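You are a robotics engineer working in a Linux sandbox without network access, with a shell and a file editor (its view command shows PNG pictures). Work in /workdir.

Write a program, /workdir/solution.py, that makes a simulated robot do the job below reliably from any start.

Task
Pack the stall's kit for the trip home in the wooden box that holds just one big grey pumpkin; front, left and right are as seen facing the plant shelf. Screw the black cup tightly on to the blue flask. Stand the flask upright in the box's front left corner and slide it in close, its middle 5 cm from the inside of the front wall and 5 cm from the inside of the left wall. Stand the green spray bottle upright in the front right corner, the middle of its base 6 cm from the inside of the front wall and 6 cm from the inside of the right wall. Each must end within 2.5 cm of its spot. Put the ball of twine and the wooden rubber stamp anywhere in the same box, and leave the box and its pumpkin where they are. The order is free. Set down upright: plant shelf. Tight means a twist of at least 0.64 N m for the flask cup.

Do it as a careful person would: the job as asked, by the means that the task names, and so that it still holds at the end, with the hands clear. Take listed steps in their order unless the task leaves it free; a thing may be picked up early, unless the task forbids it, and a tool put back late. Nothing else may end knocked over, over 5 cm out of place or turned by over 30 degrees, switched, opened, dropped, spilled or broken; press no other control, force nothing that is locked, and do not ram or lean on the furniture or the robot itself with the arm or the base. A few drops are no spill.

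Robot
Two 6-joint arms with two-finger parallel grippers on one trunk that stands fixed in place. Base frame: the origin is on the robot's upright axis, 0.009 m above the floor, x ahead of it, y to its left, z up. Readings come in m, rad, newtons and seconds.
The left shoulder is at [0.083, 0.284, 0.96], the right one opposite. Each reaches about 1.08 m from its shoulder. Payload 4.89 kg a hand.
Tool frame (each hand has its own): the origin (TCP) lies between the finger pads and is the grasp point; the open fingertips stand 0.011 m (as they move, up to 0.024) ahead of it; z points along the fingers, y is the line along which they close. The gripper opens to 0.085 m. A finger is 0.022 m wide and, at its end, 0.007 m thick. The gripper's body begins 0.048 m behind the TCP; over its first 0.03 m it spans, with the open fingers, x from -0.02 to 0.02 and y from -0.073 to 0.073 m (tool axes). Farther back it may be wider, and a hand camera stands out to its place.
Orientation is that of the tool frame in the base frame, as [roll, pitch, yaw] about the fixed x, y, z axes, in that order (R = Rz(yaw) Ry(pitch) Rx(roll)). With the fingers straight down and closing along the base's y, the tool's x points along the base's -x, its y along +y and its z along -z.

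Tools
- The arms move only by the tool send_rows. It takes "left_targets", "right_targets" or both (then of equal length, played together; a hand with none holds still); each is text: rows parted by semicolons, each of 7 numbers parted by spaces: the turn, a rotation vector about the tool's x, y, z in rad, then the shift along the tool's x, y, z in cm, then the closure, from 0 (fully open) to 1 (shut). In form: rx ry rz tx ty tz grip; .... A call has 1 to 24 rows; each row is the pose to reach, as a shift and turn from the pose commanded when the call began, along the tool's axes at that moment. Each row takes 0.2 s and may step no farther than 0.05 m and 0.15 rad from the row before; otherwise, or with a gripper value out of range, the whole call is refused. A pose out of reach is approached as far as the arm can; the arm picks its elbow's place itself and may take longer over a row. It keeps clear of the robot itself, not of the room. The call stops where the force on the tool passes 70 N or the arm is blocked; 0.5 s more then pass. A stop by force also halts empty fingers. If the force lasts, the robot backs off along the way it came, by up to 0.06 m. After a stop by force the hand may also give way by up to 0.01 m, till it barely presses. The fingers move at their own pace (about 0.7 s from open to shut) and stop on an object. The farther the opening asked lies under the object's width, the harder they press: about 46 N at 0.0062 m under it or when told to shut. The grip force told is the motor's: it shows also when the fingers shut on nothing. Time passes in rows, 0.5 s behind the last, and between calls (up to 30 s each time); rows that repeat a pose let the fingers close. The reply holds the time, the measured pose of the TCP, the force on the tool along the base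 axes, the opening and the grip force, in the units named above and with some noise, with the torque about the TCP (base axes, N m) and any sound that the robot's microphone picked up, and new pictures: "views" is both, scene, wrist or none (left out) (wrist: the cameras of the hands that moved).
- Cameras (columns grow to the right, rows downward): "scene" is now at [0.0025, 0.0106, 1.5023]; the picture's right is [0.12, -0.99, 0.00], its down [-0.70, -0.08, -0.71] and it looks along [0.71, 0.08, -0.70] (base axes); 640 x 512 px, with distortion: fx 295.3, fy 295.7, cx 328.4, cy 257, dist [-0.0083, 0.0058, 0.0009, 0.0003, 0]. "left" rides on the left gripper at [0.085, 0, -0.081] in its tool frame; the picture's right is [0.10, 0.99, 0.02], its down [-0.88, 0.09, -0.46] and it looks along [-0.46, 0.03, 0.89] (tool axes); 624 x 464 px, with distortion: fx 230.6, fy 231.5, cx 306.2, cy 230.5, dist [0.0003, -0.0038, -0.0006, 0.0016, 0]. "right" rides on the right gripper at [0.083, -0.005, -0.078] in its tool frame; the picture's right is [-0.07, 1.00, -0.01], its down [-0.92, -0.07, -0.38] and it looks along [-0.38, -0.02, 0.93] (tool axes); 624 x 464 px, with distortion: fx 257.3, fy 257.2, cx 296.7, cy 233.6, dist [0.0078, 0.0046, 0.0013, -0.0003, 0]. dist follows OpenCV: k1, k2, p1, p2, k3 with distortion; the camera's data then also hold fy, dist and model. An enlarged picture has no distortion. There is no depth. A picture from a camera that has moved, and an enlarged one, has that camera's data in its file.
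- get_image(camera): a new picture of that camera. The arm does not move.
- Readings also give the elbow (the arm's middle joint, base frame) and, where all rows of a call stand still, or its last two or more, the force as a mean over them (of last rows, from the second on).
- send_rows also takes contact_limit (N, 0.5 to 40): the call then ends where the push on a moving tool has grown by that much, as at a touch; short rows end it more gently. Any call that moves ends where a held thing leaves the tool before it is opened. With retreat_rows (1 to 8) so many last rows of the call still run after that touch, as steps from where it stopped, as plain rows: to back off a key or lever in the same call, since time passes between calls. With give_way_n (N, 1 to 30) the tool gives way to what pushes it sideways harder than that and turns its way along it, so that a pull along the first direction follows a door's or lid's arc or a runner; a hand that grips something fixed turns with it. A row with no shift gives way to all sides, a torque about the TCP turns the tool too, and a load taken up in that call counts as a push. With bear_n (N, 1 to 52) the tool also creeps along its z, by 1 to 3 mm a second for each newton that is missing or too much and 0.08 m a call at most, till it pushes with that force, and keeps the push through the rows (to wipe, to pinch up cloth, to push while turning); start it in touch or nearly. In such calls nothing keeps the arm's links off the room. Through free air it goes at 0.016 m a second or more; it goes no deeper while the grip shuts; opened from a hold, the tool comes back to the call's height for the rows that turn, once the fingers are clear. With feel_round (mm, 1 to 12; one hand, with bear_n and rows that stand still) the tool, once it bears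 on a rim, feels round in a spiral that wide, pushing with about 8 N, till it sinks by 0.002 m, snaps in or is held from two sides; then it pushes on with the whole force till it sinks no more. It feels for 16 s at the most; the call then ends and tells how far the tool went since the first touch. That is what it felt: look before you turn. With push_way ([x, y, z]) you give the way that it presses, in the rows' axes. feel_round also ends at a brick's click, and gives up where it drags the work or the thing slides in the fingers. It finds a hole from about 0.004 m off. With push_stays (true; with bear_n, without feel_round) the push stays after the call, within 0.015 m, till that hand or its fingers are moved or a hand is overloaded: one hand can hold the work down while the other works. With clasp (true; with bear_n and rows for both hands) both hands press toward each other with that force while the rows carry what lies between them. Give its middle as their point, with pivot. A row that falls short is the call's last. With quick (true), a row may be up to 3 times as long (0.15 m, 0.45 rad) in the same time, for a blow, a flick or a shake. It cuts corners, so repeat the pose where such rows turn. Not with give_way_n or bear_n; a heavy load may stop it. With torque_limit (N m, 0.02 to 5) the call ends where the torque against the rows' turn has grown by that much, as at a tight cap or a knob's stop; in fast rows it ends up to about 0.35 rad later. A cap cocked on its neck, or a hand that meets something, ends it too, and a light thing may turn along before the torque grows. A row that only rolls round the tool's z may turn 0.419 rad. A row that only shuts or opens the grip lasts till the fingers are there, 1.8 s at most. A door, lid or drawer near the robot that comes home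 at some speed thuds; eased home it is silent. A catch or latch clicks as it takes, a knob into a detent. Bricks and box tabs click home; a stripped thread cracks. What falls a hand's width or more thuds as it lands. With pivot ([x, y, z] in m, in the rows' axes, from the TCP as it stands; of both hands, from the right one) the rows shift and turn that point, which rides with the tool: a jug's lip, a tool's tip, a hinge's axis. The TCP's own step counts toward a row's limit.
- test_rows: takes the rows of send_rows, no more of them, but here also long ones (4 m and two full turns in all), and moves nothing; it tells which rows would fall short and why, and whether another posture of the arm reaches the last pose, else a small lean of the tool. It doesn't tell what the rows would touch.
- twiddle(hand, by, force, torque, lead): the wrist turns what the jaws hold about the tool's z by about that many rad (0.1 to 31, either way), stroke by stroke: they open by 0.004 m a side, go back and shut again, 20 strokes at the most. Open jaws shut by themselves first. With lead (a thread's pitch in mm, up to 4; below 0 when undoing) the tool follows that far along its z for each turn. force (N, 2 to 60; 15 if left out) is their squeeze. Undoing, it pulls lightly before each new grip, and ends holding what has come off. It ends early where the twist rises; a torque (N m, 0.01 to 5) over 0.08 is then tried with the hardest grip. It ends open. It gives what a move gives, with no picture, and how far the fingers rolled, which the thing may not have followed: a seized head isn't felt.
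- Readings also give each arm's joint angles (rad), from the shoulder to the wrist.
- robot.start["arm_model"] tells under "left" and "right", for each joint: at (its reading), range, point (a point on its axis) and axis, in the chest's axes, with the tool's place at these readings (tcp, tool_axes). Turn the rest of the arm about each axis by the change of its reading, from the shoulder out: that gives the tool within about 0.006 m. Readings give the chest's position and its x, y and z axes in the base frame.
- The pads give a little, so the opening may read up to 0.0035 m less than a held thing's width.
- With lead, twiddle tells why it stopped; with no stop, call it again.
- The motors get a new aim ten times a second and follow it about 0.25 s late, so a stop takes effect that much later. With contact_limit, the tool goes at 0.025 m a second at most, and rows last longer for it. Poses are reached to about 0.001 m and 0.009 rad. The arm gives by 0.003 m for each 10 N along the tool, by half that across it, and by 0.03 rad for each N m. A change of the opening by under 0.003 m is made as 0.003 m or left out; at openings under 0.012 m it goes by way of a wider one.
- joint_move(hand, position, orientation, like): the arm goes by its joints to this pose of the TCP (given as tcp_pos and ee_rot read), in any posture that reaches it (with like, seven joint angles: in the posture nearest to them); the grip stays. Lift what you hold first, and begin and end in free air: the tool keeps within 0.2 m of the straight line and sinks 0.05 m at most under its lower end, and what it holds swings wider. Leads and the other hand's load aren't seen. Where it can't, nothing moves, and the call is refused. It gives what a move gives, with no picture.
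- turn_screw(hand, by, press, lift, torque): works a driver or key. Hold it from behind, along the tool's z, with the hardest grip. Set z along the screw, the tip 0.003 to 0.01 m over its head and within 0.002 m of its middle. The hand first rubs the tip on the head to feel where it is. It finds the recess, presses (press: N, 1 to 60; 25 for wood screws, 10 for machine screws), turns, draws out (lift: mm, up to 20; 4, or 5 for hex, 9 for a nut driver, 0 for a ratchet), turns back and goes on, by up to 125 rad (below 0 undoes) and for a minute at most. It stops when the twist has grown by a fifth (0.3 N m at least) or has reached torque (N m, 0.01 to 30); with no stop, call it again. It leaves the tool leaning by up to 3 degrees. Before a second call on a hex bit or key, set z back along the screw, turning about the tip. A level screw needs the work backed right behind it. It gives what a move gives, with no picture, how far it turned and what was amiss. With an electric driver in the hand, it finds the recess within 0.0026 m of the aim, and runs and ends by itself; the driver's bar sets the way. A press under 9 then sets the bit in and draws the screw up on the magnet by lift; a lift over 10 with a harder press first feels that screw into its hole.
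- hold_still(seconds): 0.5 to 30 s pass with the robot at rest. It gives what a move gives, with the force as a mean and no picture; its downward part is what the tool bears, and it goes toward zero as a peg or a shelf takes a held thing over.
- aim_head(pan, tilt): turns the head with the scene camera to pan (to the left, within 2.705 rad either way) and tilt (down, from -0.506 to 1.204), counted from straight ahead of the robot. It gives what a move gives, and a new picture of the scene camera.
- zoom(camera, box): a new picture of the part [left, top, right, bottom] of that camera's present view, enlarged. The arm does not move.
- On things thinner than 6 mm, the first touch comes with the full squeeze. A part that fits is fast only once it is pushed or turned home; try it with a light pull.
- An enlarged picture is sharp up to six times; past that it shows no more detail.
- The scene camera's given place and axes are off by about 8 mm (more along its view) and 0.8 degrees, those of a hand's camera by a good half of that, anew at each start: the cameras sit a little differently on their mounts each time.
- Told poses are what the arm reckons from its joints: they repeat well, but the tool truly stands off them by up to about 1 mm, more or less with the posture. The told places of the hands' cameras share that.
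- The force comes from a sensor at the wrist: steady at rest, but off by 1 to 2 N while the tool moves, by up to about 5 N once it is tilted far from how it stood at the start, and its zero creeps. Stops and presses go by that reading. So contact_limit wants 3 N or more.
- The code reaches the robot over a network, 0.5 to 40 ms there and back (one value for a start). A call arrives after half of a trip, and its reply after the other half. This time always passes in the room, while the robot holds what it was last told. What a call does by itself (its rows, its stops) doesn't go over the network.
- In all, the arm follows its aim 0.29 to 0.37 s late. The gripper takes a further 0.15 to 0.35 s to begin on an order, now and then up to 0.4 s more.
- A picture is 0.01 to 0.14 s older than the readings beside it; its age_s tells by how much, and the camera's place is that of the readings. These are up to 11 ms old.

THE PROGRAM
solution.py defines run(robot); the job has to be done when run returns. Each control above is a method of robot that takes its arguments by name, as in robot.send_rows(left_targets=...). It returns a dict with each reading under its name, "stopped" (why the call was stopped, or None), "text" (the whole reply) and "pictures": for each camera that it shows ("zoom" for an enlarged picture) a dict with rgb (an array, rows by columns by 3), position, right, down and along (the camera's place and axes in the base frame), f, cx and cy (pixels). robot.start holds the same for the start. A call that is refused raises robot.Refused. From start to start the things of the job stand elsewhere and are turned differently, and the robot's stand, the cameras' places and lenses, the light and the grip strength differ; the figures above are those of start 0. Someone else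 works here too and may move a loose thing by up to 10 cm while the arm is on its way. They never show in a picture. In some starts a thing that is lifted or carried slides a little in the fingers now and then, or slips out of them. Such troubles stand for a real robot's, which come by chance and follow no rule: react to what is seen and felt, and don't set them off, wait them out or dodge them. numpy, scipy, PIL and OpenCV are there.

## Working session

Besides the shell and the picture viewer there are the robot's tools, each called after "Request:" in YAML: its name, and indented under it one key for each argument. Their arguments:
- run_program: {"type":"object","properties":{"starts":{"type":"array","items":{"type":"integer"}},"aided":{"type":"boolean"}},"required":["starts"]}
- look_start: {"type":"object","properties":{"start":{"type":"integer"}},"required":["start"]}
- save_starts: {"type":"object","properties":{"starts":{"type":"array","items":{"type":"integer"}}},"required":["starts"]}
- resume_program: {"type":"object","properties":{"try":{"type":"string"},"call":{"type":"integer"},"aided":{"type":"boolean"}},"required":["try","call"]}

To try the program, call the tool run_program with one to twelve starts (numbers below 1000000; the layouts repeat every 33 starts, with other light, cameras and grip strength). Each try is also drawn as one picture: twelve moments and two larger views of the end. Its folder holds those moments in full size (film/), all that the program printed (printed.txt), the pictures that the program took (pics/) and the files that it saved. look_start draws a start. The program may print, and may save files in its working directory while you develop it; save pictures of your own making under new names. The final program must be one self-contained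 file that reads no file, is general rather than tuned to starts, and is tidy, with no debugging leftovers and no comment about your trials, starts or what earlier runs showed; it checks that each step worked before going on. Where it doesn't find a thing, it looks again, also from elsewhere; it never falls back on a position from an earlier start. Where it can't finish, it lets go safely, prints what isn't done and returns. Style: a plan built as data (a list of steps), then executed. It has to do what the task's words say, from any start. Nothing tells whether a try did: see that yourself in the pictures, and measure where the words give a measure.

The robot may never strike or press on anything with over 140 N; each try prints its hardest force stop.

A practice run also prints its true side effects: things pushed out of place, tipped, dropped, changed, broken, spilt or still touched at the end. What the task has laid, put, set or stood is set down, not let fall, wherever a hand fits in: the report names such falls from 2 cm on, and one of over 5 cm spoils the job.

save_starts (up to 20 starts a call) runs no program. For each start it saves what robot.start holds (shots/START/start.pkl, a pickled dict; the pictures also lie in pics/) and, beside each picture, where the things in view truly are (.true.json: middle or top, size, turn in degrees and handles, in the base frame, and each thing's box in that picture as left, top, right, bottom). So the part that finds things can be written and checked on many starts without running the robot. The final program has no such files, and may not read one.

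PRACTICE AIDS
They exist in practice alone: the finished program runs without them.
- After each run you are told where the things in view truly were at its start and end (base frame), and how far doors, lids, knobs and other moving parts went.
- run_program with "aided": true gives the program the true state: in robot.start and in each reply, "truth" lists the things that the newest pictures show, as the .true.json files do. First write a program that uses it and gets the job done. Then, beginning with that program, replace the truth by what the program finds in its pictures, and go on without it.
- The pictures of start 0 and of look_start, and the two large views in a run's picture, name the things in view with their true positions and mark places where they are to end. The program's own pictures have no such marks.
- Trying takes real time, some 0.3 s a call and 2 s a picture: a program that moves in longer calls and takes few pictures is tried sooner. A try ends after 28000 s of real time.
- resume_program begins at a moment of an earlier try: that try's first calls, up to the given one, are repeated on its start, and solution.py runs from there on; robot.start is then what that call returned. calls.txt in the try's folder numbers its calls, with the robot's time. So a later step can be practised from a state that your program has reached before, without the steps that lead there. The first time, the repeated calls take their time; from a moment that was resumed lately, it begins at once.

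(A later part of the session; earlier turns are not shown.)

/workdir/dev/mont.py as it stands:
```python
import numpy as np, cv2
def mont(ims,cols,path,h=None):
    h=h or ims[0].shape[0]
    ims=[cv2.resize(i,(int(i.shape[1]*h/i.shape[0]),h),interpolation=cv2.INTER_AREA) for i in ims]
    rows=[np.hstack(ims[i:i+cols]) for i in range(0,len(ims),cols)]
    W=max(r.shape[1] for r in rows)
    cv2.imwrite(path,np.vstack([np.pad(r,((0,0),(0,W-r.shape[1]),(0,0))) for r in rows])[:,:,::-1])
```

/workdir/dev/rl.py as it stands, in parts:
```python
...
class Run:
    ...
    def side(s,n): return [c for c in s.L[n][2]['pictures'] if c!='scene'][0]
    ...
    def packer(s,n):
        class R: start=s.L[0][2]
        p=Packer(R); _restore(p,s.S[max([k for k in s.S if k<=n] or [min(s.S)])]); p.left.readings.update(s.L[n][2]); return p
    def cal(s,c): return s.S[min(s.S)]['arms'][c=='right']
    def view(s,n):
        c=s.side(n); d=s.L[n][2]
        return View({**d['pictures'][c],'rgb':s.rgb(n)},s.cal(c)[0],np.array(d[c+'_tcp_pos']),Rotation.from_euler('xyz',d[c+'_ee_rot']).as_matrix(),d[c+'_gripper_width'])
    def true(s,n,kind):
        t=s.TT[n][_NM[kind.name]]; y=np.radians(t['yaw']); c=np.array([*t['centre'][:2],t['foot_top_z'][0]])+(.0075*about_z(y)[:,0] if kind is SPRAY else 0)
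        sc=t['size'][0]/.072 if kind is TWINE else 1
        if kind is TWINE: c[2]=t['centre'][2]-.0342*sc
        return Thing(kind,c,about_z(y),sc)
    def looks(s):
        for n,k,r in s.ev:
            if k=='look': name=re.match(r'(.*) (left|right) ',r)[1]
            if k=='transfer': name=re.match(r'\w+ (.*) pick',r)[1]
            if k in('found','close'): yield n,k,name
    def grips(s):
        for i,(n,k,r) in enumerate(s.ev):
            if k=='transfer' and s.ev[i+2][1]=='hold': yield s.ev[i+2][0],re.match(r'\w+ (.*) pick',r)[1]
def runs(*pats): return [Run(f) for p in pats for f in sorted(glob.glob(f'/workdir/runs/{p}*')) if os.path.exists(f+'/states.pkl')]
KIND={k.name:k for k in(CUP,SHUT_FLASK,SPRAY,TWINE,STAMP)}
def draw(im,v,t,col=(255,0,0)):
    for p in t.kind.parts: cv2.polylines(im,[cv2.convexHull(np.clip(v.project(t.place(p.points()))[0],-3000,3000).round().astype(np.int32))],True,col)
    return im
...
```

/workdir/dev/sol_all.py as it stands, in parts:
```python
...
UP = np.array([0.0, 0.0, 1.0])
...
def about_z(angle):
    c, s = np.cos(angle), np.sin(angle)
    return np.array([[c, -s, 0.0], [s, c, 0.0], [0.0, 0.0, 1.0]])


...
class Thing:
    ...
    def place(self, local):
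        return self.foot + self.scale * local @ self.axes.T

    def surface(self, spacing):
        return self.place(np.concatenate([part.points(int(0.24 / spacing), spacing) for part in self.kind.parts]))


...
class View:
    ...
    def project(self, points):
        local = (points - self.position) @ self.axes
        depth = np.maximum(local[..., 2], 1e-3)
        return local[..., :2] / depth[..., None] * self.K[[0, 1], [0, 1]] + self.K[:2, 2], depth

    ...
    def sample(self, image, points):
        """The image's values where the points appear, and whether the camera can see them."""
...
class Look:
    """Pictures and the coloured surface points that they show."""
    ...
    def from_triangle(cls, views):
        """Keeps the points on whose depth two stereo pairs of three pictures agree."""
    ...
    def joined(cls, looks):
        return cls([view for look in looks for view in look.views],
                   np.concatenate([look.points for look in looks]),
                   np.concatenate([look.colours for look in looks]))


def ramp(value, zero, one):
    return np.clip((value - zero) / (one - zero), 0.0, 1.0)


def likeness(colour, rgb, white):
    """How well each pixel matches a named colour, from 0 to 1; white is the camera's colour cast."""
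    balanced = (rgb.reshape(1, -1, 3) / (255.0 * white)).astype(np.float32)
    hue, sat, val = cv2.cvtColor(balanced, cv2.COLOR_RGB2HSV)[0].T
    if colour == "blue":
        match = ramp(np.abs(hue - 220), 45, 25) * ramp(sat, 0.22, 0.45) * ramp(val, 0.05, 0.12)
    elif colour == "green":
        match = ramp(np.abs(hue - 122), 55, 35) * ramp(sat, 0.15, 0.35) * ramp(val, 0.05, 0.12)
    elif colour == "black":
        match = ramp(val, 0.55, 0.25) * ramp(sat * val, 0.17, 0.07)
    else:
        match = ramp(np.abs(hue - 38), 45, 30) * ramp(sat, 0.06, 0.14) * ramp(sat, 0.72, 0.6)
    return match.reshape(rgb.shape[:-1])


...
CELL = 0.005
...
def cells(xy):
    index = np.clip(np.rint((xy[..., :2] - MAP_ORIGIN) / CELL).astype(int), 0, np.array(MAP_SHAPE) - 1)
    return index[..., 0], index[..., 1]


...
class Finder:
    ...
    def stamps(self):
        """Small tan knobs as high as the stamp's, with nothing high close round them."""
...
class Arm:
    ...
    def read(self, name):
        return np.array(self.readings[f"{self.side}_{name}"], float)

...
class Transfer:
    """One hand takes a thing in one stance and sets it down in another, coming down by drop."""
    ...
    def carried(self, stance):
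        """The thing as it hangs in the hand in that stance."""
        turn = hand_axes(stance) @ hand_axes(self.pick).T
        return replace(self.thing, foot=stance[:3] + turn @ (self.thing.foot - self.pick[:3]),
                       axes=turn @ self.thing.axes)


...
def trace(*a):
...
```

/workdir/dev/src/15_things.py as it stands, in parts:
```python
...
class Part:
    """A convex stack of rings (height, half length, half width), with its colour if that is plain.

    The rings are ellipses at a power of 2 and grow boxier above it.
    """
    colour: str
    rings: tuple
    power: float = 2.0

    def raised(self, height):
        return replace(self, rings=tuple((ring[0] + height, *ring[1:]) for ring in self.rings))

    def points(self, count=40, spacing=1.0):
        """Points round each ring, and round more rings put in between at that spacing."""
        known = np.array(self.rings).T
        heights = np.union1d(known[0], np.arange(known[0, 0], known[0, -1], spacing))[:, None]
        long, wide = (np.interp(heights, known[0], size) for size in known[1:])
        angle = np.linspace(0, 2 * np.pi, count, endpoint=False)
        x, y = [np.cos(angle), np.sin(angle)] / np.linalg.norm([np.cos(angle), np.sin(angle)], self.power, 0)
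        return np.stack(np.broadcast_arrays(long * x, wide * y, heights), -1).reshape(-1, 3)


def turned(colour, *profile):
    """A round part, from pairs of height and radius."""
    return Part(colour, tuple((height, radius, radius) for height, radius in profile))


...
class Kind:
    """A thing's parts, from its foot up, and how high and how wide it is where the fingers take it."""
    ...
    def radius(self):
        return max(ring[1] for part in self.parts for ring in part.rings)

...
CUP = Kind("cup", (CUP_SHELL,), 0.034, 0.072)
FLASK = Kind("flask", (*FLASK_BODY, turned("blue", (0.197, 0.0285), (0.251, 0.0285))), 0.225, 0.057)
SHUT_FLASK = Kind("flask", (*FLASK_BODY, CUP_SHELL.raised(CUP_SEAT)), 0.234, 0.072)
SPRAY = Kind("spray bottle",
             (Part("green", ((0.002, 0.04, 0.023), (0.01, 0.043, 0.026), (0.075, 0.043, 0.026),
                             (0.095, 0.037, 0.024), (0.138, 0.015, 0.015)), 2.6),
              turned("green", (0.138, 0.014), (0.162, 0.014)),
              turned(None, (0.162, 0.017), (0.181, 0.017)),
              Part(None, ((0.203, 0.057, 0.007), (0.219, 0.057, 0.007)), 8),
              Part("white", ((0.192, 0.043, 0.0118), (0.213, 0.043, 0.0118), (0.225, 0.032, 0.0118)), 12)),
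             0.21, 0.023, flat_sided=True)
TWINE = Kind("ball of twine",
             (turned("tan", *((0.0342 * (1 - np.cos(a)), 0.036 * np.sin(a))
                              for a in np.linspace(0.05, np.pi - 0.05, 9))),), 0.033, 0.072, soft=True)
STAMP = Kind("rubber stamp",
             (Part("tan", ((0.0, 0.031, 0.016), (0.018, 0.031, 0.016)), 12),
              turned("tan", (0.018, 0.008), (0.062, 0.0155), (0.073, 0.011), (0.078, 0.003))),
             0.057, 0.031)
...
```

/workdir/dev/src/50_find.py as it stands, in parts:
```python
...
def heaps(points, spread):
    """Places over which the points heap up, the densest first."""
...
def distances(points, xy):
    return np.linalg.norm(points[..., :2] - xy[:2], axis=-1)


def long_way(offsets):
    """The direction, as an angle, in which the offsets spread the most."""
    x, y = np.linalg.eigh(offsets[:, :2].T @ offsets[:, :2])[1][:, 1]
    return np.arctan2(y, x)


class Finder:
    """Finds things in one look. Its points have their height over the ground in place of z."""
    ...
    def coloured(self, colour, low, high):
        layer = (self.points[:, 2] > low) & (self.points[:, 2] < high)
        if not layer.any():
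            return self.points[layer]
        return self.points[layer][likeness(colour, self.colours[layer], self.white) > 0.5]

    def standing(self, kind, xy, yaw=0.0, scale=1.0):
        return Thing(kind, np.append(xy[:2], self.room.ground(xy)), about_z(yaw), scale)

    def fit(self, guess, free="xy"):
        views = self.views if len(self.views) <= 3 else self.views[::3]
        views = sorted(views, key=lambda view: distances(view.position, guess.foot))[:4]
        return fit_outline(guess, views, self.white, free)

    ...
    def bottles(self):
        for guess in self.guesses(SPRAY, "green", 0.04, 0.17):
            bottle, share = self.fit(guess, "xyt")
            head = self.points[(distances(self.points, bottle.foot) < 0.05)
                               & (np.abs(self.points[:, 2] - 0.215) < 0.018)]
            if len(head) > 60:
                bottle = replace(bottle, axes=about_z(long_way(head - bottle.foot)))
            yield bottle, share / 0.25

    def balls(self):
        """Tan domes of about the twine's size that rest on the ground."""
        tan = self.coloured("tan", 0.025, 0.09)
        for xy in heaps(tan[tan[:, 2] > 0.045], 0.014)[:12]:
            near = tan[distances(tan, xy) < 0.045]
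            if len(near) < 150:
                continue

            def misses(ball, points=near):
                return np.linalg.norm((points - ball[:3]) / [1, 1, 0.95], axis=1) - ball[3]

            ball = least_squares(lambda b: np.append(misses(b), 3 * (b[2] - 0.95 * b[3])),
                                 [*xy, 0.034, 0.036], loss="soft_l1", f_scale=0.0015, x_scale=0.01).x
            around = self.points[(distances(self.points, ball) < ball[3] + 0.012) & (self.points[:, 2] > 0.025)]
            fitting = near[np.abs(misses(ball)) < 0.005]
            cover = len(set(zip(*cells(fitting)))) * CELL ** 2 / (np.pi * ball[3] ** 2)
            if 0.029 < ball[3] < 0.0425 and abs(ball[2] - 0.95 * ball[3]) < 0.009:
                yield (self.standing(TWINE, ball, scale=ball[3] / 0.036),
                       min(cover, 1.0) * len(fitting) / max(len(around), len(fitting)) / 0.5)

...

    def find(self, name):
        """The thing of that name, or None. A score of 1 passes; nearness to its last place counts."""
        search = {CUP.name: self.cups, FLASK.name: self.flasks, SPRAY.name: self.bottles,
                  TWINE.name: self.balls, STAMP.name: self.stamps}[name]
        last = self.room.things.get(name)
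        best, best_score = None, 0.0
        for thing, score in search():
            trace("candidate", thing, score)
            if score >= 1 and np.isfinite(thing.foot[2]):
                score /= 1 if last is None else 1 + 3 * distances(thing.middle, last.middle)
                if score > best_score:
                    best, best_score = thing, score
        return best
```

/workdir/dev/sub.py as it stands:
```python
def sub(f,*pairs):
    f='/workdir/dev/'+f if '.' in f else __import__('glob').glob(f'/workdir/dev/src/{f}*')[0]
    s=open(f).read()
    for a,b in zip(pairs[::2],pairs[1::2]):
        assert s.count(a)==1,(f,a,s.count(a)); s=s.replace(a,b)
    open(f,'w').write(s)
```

View /workdir/dev/a.jpg

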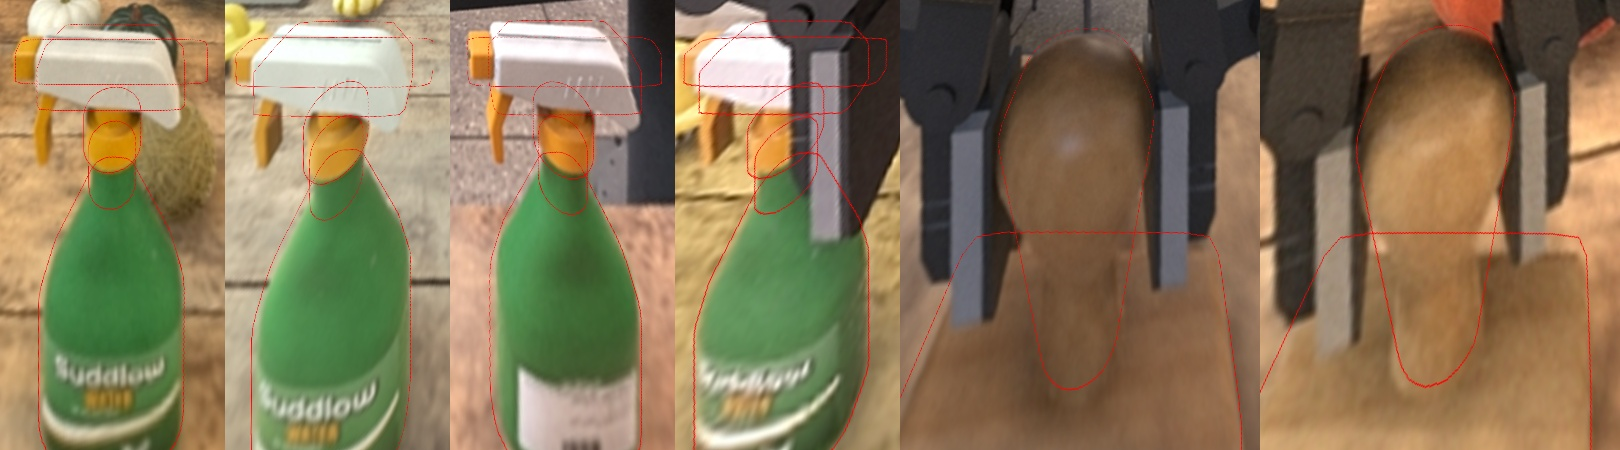

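```bash
cd /workdir/dev && python - <<'EOF'
from sub import sub
s=open('src/15_things.py').read()
a=s.index('SPRAY = Kind'); b=s.index('TWINE = Kind')
s=s[:a]+'''SPRAY = Kind("spray bottle",
             (Part("green", ((0.002, 0.038, 0.023, 0), (0.01, 0.041, 0.026, 0), (0.075, 0.041, 0.026, 0),
                             (0.095, 0.035, 0.024, 0), (0.138, 0.015, 0.015, 0)), 2.6),
              turned("green", (0.138, 0.014), (0.162, 0.014)),
              turned(None, (0.162, 0.017), (0.19, 0.017)),
              Part(None, ((0.155, 0.006, 0.007, 0.042), (0.219, 0.012, 0.008, 0.045)), 8),
              Part("white", ((0.187, 0.008, 0.0118, -0.033), (0.202, 0.041, 0.0118, 0.004),
                             (0.223, 0.0365, 0.0118, 0.008)), 12)),
             0.21, 0.024, flat_sided=True)
'''+s[b:]
open('src/15_things.py','w').write(s)
sub('15','''rings (height, half length, half width), with its colour if that is plain.

    The rings are''','''rings, with its colour if that is plain.

    A ring is its height, half length, half width and lengthwise offset.
    The rings are''','(height, radius, radius) for','(height, radius, radius, 0) for','long, wide = (np','long, wide, offset = (np','(long * x, wide','(long * x + offset, wide',
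'((0.0, 0.031, 0.016), (0.018, 0.031, 0.016))','((0.0, 0.031, 0.016, 0), (0.017, 0.031, 0.016, 0))')
sub('15','max(ring[1] for part','max(ring[1] + abs(ring[3]) for part')
sub('30','''    else:
        match = ramp(np.abs(hue - 38)''','''    elif colour == "white":
        match = ramp(val, 0.3, 0.55) * ramp(sat, 0.24, 0.1)
    else:
        match = ramp(np.abs(hue - 38)''')
s=open('src/50_find.py').read()
a=s.index('            bottle, share = self.fit(guess, "xyt")'); b=s.index('    def balls')
s=s[:a]+'''            head = self.points[(distances(self.points, guess.foot) < 0.07)
                               & (np.abs(self.points[:, 2] - 0.215) < 0.018)]
            yaw = long_way(head - head.mean(0)) if len(head) > 150 else guess.yaw
            for nozzle in (yaw, yaw + np.pi):
                bottle, share = self.fit(replace(guess, axes=about_z(nozzle)), "xyt")
                yield bottle, share / 0.3

'''+s[b:]
open('src/50_find.py','w').write(s)
EOF
cat > ev.py <<'EOF'
from rl import *
# ev.py KINDWORD runs... : true score / error and best false score for each look at that kind, plus surveys
kinds=[k for k in KIND if any(w in k for w in sys.argv[1].split(','))]
def look(r,ns):
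    Ls=[]
    for n in ns:
        V=[r.view(j) for j in (n-2,n-1,n)]; fn=f'/tmp/lk_{r.name}_{n}.npz'
        if not os.path.exists(fn): l=Look.from_triangle(V); np.savez(fn,p=l.points,c=l.colours)
        z=np.load(fn); Ls.append(Look(V,z['p'],z['c']))
    return Look.joined(Ls)
if __name__=='__main__':
  for r in runs(*sys.argv[2:]):
    n0=min(r.S); sv=[n for n,c in r.F if c=='left' and 0<n<=n0][2::3]
    for name in kinds:
        o=f'{r.name[:3]}/{r.name[9:]} {name[-5:]}:'; worst=(0,0)
        for n,k,nm in [(n0,'survey',name)]+list(r.looks()):
            if nm!=name and not os.environ.get('ALL'): continue
            p=r.packer(n)
            if k=='survey' or nm!=name: p.room.things.pop(name,None)
            F=Finder(p.room,look(r,sv if k=='survey' else [n]),r.cal(r.side(n))[1]); t=r.true(n,KIND[name])
            C=list({CUP.name:F.cups,FLASK.name:F.flasks,SPRAY.name:F.bottles,TWINE.name:F.balls,STAMP.name:F.stamps}[name]())
            good=[c for c in C if distances(c[0].middle,t.middle)<.025]; bad=max([c[1] for c in C if distances(c[0].middle,t.middle)>=.025]+[0]); worst=max(worst,(bad,n))
            if nm!=name: continue
            if good:
                g=max(good,key=lambda c:c[1]); o+=f' {k[0]}{n if g[1]<1.15 else ""}:{g[1]:.1f}/{1e3*distances(g[0].middle,t.middle):.0f}'
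                if name==SPRAY.name: o+=f'/{(np.degrees(g[0].yaw-t.yaw)+180)%360-180:.0f}d'
                if name==TWINE.name: o+=f'/{72*(g[0].scale-t.scale):+.0f}'
            else: o+=f' {k[0]}{n}:NONE'
        print(o,f'| false {worst[0]:.2f}@{worst[1]}')
EOF
sed -i 's/return Thing(kind,c,about_z(y),sc)/return Thing(kind,c,about_z(y+np.pi),sc)/' rl.py; time python ev.py bottle 009; ALL=1 python ev.py twine,stamp 009
```

```text
009/1 ottle: s:2.4/2/-0d f:2.7/1/-0d c:2.8/1/-0d f:2.8/2/0d c:2.9/1/-0d f:2.7/1/-0d | false 1.13@213
009/15 ottle: s:2.6/1/0d f:2.6/0/0d c:2.7/1/1d f:2.8/1/0d c:3.1/1/1d f:2.6/1/-0d | false 0.00@249
009/2 ottle: s:2.6/1/0d f:2.8/1/-2d c:2.6/2/-0d f:2.7/1/0d | false 0.00@199
009/21 ottle: s:2.0/0/-0d f:2.1/2/-1d c:2.0/1/2d f:1.9/1/1d c:2.0/1/1d f:2.6/1/-0d | false 0.00@261
009/4 ottle: s:2.0/1/-0d f:2.5/2/-2d c:3.0/2/-0d f:2.8/1/0d c:3.1/2/-0d f:2.7/1/-0d | false 1.12@229
009/44 ottle: s:2.6/0/-0d f:2.7/1/-1d c:3.0/0/0d f:2.8/2/-0d c:2.9/1/-0d f:2.7/1/-0d | false 0.00@242
009/1 twine: s:1.6/2/+1 f:1.7/2/-0 c:1.7/1/+1 f:1.2/2/+1 | false 0.17@86
009/1 stamp: s:1.9/1 f:2.0/3 c:1.9/1 f:1.6/3 | false 1.63@102
009/15 twine: s:1.6/1/-1 f:1.6/1/+1 c136:NONE f:1.4/1/-1 c:1.6/1/-0 f:1.4/2/+2 c:1.7/1/+1 f:1.3/3/+1 | false 0.67@46
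009/15 stamp: s:2.0/0 f:2.0/2 c:2.0/1 f:1.6/5 | false 1.24@54
009/2 twine: s:1.6/2/-1 f:1.4/2/-0 c:1.5/1/-0 f148:NONE f152:1.1/4/-1 | false 0.59@78
009/2 stamp: s:1.9/1 f:1.7/4 c:1.9/1 f:1.6/3 | false 1.21@54
009/21 twine: s:1.5/2/-3 f:1.9/1/-1 c:1.3/1/+1 f149:1.1/1/-1 c:1.3/1/+0 f:1.6/2/+1 | false 0.34@46
009/21 stamp: s:1.9/2 f:2.0/2 c:2.0/1 f:2.0/2 c:2.0/1 f:1.9/5 | false 1.69@220
009/4 twine: s:1.7/2/-2 f:1.4/3/+2 c:1.6/1/+1 f:1.7/2/-2 | false 0.74@46
009/4 stamp: s:2.0/3 f:2.0/3 c:1.9/2 f:2.0/3 | false 1.43@79
009/44 twine: s:1.5/1/+0 f:1.8/0/+1 c:1.3/0/-0 f:1.3/1/+1 c:1.5/1/+1 f163:0.6/4/+1 f167:NONE f172:0.9/3/+2 f176:1.0/1/-2 | false 0.70@46
009/44 stamp: s:1.8/2 f:2.0/2 c:2.0/1 f:2.0/5 | false 1.82@129
real	0m35.431s
user	0m53.379s
sys	0m7.634s
```

```bash
cd /workdir/dev && python - <<'EOF'
import sys; sys.argv=['','twine']
from ev import *
ims=[]
def crop(r,n,t,h=60):
    v=r.view(n); u=v.project(t.middle)[0].astype(int); im=np.pad(draw(v.rgb.copy(),v,t),((h,h),(h,h),(0,0))); return cv2.resize(im[u[1]:u[1]+2*h,u[0]:u[0]+2*h],(240,240),interpolation=cv2.INTER_CUBIC)
def prof(F,t):
    im=np.full((240,240,3),255,np.uint8); d=F.points-[*t.foot[:2],0]; m=np.hypot(d[:,0],d[:,1])<.059
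    for p,c in zip(d[m],F.colours[m]): cv2.circle(im,(int(np.hypot(*p[:2])*2400),int(220-p[2]*2400)),1,tuple(map(int,c)),-1)
    return im
A=[];B=[]
for nm,n in (('2',148),('44',163),('44',167),('21',149)):
    r=Run('009_start'+nm); t=r.true(n,TWINE); F=Finder(r.packer(n).room,look(r,[n]),r.cal(r.side(n))[1]); A.append(crop(r,n-2,t)); B.append(prof(F,t))
for nm,n in (('1',102),('21',220),('44',129)):
    r=Run('009_start'+nm); t=r.true(n,STAMP); F=Finder(r.packer(n).room,look(r,[n]),r.cal(r.side(n))[1]); t=max([c for c in F.stamps() if distances(c[0].foot,t.foot)>.03],key=lambda c:c[1])[0]; print(t.foot,r.view(n).position); A.append(crop(r,n-2,t)); B.append(prof(F,t))
mont(A+B,7,'a.jpg')
EOF
```

```text
[0.746 0.217 0.766] [0.432 0.05  1.179]
[0.801 0.669 0.759] [0.468 0.312 1.138]
[0.734 0.586 0.771] [0.619 0.123 1.154]
```

View /workdir/dev/a.jpg

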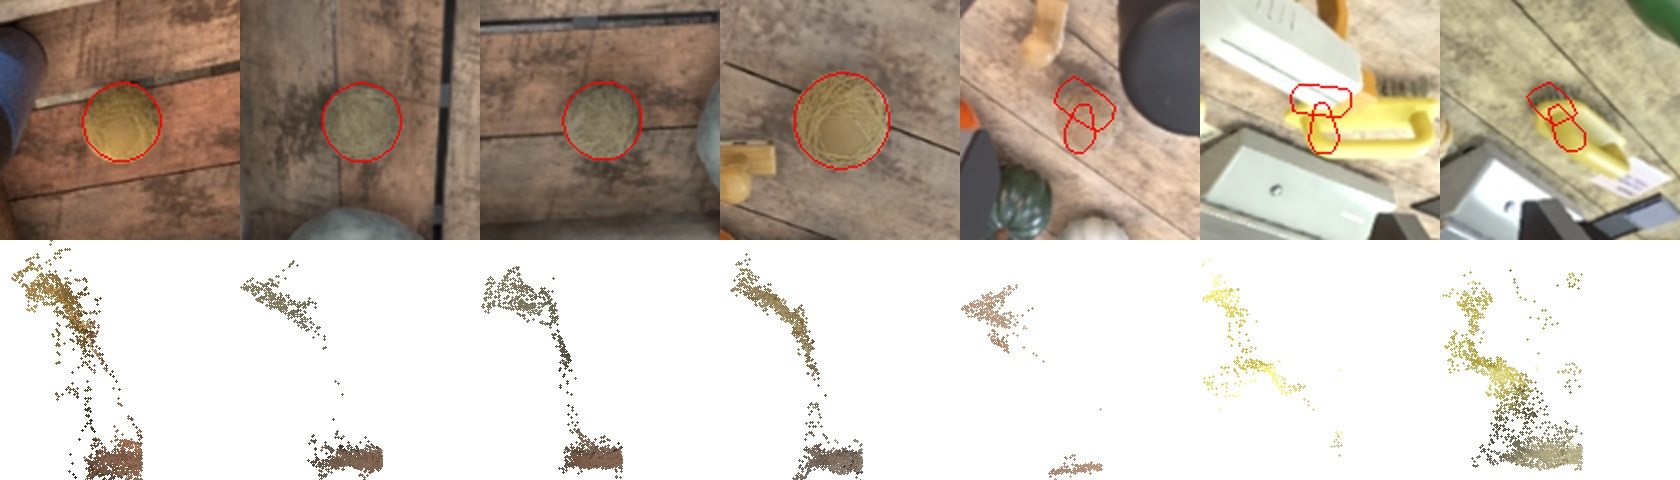

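```bash
cd /workdir/dev && python - <<'EOF'
from sub import sub
s=open('src/50_find.py').read()
a=s.index('    def balls'); b=s.index('    def find')
s=s[:a]+'''    def blur(self, xy):
        """How far the points may be off at this place."""
        return max(0.004, 0.02 * min(np.linalg.norm(view.position - [*xy, self.room.table]) for view in self.views))

    def cover(self, points, radius):
        """The share of a disc of that radius over which there are points."""
        return min(1.0, len(set(zip(*cells(points)))) * CELL ** 2 / (np.pi * radius ** 2))

    def balls(self):
        """Domes of the twine's size that rest on the ground: tan ones, and any where the twine was."""
        tan, raised = self.coloured("tan", 0.025, 0.09), self.points[self.points[:, 2] > 0.025]
        seeds = [(xy, tan) for xy in heaps(tan[tan[:, 2] > 0.045], 0.014)[:12]]
        if TWINE.name in self.room.things:
            seeds.append((self.room.things[TWINE.name].foot[:2], raised[raised[:, 2] < 0.09]))
        for xy, points in seeds:
            near = points[distances(points, xy) < 0.045]
            if len(near) < 100:
                continue

            def misses(ball, points=near):
                return np.linalg.norm((points - ball[:3]) / [1, 1, 0.96], axis=1) - ball[3]

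            ball = least_squares(lambda b: np.append(misses(b), [3 * (b[2] - 0.96 * b[3])] * 8),
                                 [*xy, 0.034, 0.036], loss="soft_l1", f_scale=0.0015, x_scale=0.01).x
            fitting = near[np.abs(misses(ball)) < self.blur(xy)]
            around = np.sum((distances(raised, ball) < ball[3] + 0.01) & (raised[:, 2] < 0.11))
            if 0.029 < ball[3] < 0.0425 and abs(ball[2] - 0.96 * ball[3]) < 0.009:
                yield (self.standing(TWINE, ball, scale=ball[3] / 0.036),
                       self.cover(fitting, ball[3]) * len(fitting) / max(around, len(near)) / 0.55)

    def stamps(self):
        """Small tan knobs as high as the stamp's, with nothing but a low block close round them."""
        tan = self.coloured("tan", 0.045, 0.095)
        for xy in heaps(tan, 0.008)[:25]:
            near = tan[distances(tan, xy) < 0.022]
            if len(near) < 40 or not 0.066 < np.percentile(near[:, 2], 92) < 0.09:
                continue
            knob = least_squares(lambda k: np.linalg.norm(near - k, axis=1) - 0.0155, [*xy, 0.062],
                                 loss="soft_l1", f_scale=0.002, x_scale=0.01,
                                 bounds=([*(xy - 0.012), 0.057], [*(xy + 0.012), 0.067])).x
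            away, height = distances(self.points, knob), self.points[:, 2]
            stray = np.sum((away > 0.018 + self.blur(xy) / 2) & (away < 0.042) & (height > 0.032) & (height < 0.1))
            block = self.points[(away < 0.036) & (np.abs(height - 0.017) < 0.007)]
            yield (self.standing(STAMP, knob, long_way(block - knob)),
                   self.cover(near, 0.0155) * self.cover(block, 0.01) * (len(near) / (len(near) + stray)) ** 2 / 0.45)

    def find(self, name):
        """The thing of that name, or None. A score of 1 passes; nearness to its last place adds to it."""
        search = {CUP.name: self.cups, FLASK.name: self.flasks, SPRAY.name: self.bottles,
                  TWINE.name: self.balls, STAMP.name: self.stamps}[name]
        last = self.room.things.get(name)
        best, best_score = None, 1.0
        for thing, score in search():
            trace("candidate", thing, score)
            if last is not None:
                score *= np.interp(distances(thing.middle, last.middle), (0.015, 0.05, 0.3), (1.4, 1.1, 0.9))
            if score > best_score and np.isfinite(thing.foot[2]):
                best, best_score = thing, score
        return best


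def slide_between(before, thing, after, expected):
    """How far a held thing hangs lower than expected, by its look when it was gripped and now."""
    points = thing.surface(0.004)
    near = np.linalg.norm(points - thing.grip_point, axis=1) < 0.07
    colours, seen = before.sample(before.rgb, points[near])
    slides = np.arange(-0.004, 0.05, 0.002)
    now = after.sample(after.rgb, expected.surface(0.004)[near][seen] - slides[:, None, None] * UP)[0]
    change = np.log((now + 12.0) / (colours[seen] + 12.0))
    return slides[np.abs(change - np.median(change, axis=1, keepdims=True)).mean((1, 2)).argmin()]
'''
open('src/50_find.py','w').write(s)
sub('50','yield bottle, share / 0.3','yield bottle, share / 0.42')
EOF
ALL=1 python ev.py twine,stamp 009; python ev.py cup,flask 009; cat > sl.py <<'EOF'
from rl import *
for r in runs(*sys.argv[1:]):
    o=r.name
    for n,name in r.grips():
        c=r.side(n); t=r.true(n,KIND[name]); t=replace(t,foot=t.foot+[.001,.001,0]); A=r.view(n); st=lambda j:getattr(r.packer(j),c).stance
        tr=Transfer(None,t,st(n),None,0,0); o+=' '+name[-5:]
        for j in (n+1,n+2):
            if (j,c) in r.F:
                e=tr.carried(st(j)); o+=f' {1e3*slide_between(A,t,r.view(j),e):.0f}/{1e3*(e.foot[2]-r.true(j,KIND[name]).foot[2]):.0f}'
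    print(o)
EOF
python sl.py 009
```

```text
009/1 twine: s:1.7/2/+1 f:1.6/2/+1 c:1.5/1/+1 f:1.3/2/+1 | false 0.65@46
009/1 stamp: s:2.2/1 f:2.2/3 c:2.2/1 f:1.9/3 | false 1.17@174
009/15 twine: s:1.7/1/-0 f:1.5/1/+0 c136:NONE f:1.3/1/+1 c:1.4/1/+2 f:1.4/2/+2 c:1.5/1/+1 f:1.3/3/+2 | false 1.14@46
009/15 stamp: s:2.2/0 f:2.2/2 c:2.2/1 f:1.8/5 | false 1.18@54
009/2 twine: s:1.7/2/-0 f:1.4/2/+0 c:1.4/1/+2 f:1.2/0/+0 f:1.3/3/+1 | false 0.97@46
009/2 stamp: s:2.1/1 f:1.9/4 c:2.2/1 f:1.8/3 | false 1.50@78
009/21 twine: s:1.7/2/-2 f:1.8/1/+0 c:1.4/0/+1 f149:1.1/1/+0 c:1.3/1/+1 f:1.7/2/+1 | false 1.12@110
009/21 stamp: s:2.1/2 f:2.2/2 c:2.2/1 f:2.2/2 c:2.2/1 f:2.0/5 | false 0.95@216
009/4 twine: s:1.7/2/-1 f:1.4/3/+2 c:1.4/1/+3 f:1.6/1/+2 | false 1.26@189
009/4 stamp: s:2.2/3 f:2.2/3 c:2.0/2 f:2.2/3 | false 0.79@161
009/44 twine: s:1.6/1/+1 f:1.6/0/+2 c134:1.1/1/+2 f:1.2/1/+2 c:1.4/1/+1 f163:0.6/3/+0 f167:0.8/4/+0 f172:1.0/4/+4 f176:0.9/1/+0 | false 1.30@144
009/44 stamp: s:2.0/2 f:2.2/2 c:2.2/1 f:2.2/5 | false 1.20@163
009/1 cup: s:2.1/1 f:2.1/1 c:2.4/0 | false 0.78@46
009/1 flask: s:2.9/1 f:2.7/1 f:2.8/1 c:2.4/2 c:1.3/0 f:2.6/0 c:2.3/0 f:2.8/1 | false 0.00@122
009/15 cup: s:2.1/1 f:2.4/1 c:2.5/0 | false 0.92@46
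009/15 flask: s:2.7/1 f:3.0/0 f:2.7/0 c:2.4/2 c:1.8/1 f:3.1/1 c:3.1/1 f:2.9/1 | false 0.00@125
009/2 cup: s:2.0/1 f:2.4/0 c:2.4/1 | false 0.80@46
009/2 flask: s:2.9/1 f:3.0/1 f:2.8/0 c:2.2/4 c:1.5/1 f:2.9/1 c:3.1/1 f:2.7/1 | false 0.00@125
009/21 cup: s:2.0/0 f:2.2/0 c:2.1/0 | false 0.69@46
009/21 flask: s:2.9/0 f:3.2/0 f:2.0/0 c:2.3/4 c:1.3/1 f:3.1/1 c:3.1/1 f:2.9/0 | false 0.00@125
009/4 cup: s:1.6/2 f:2.2/2 c:2.4/1 | false 1.06@54
009/4 flask: s:2.8/2 f:3.1/2 f:2.8/1 c:2.3/4 c:1.8/2 f:3.1/1 c:3.1/1 f:2.9/2 | false 0.00@136
009/44 cup: s:2.3/1 f:2.3/1 c:2.2/1 | false 0.83@54
009/44 flask: s:2.5/1 f:3.0/0 f:2.5/1 c:2.5/3 c:2.1/0 f:2.8/1 c:3.2/1 f:3.0/1 | false 0.00@125
009_start1 cup 0/1 0/0 flask 0/0 0/-0 twine 0/0 -2/0 stamp 0/-0 2/0 ottle 0/0 0/0 ottle 0/-0 -4/3
009_start15 cup 0/1 2/1 flask 0/0 0/0 twine 0/0 -4/1 twine 0/0 0/-1 stamp 0/1 -2/0 ottle 0/0 0/0 ottle 0/0 0/1
009_start2 cup 0/1 0/1 flask 0/1 2/0 twine 0/-0 0/-1 stamp 0/1 -2/1 ottle 0/1 0/0
009_start21 cup 0/0 0/0 flask 0/-0 0/0 twine 0/0 0/0 twine 0/1 6/1 stamp 0/-0 0/0 stamp 0/0 -2/0 ottle 0/1 -4/0 ottle 32/27 36/26
009_start4 cup 0/-0 0/0 flask 0/0 0/0 twine 0/-0 0/-0 stamp 0/0 0/-0 ottle 0/0 -4/-0 ottle 0/-0 -4/1
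009_start44 cup 0/1 0/1 flask 0/1 0/1 twine 50/43 twine 0/0 0/0 stamp 0/1 0/-0 ottle 42/34 34/34 ottle 0/1 2/4
```

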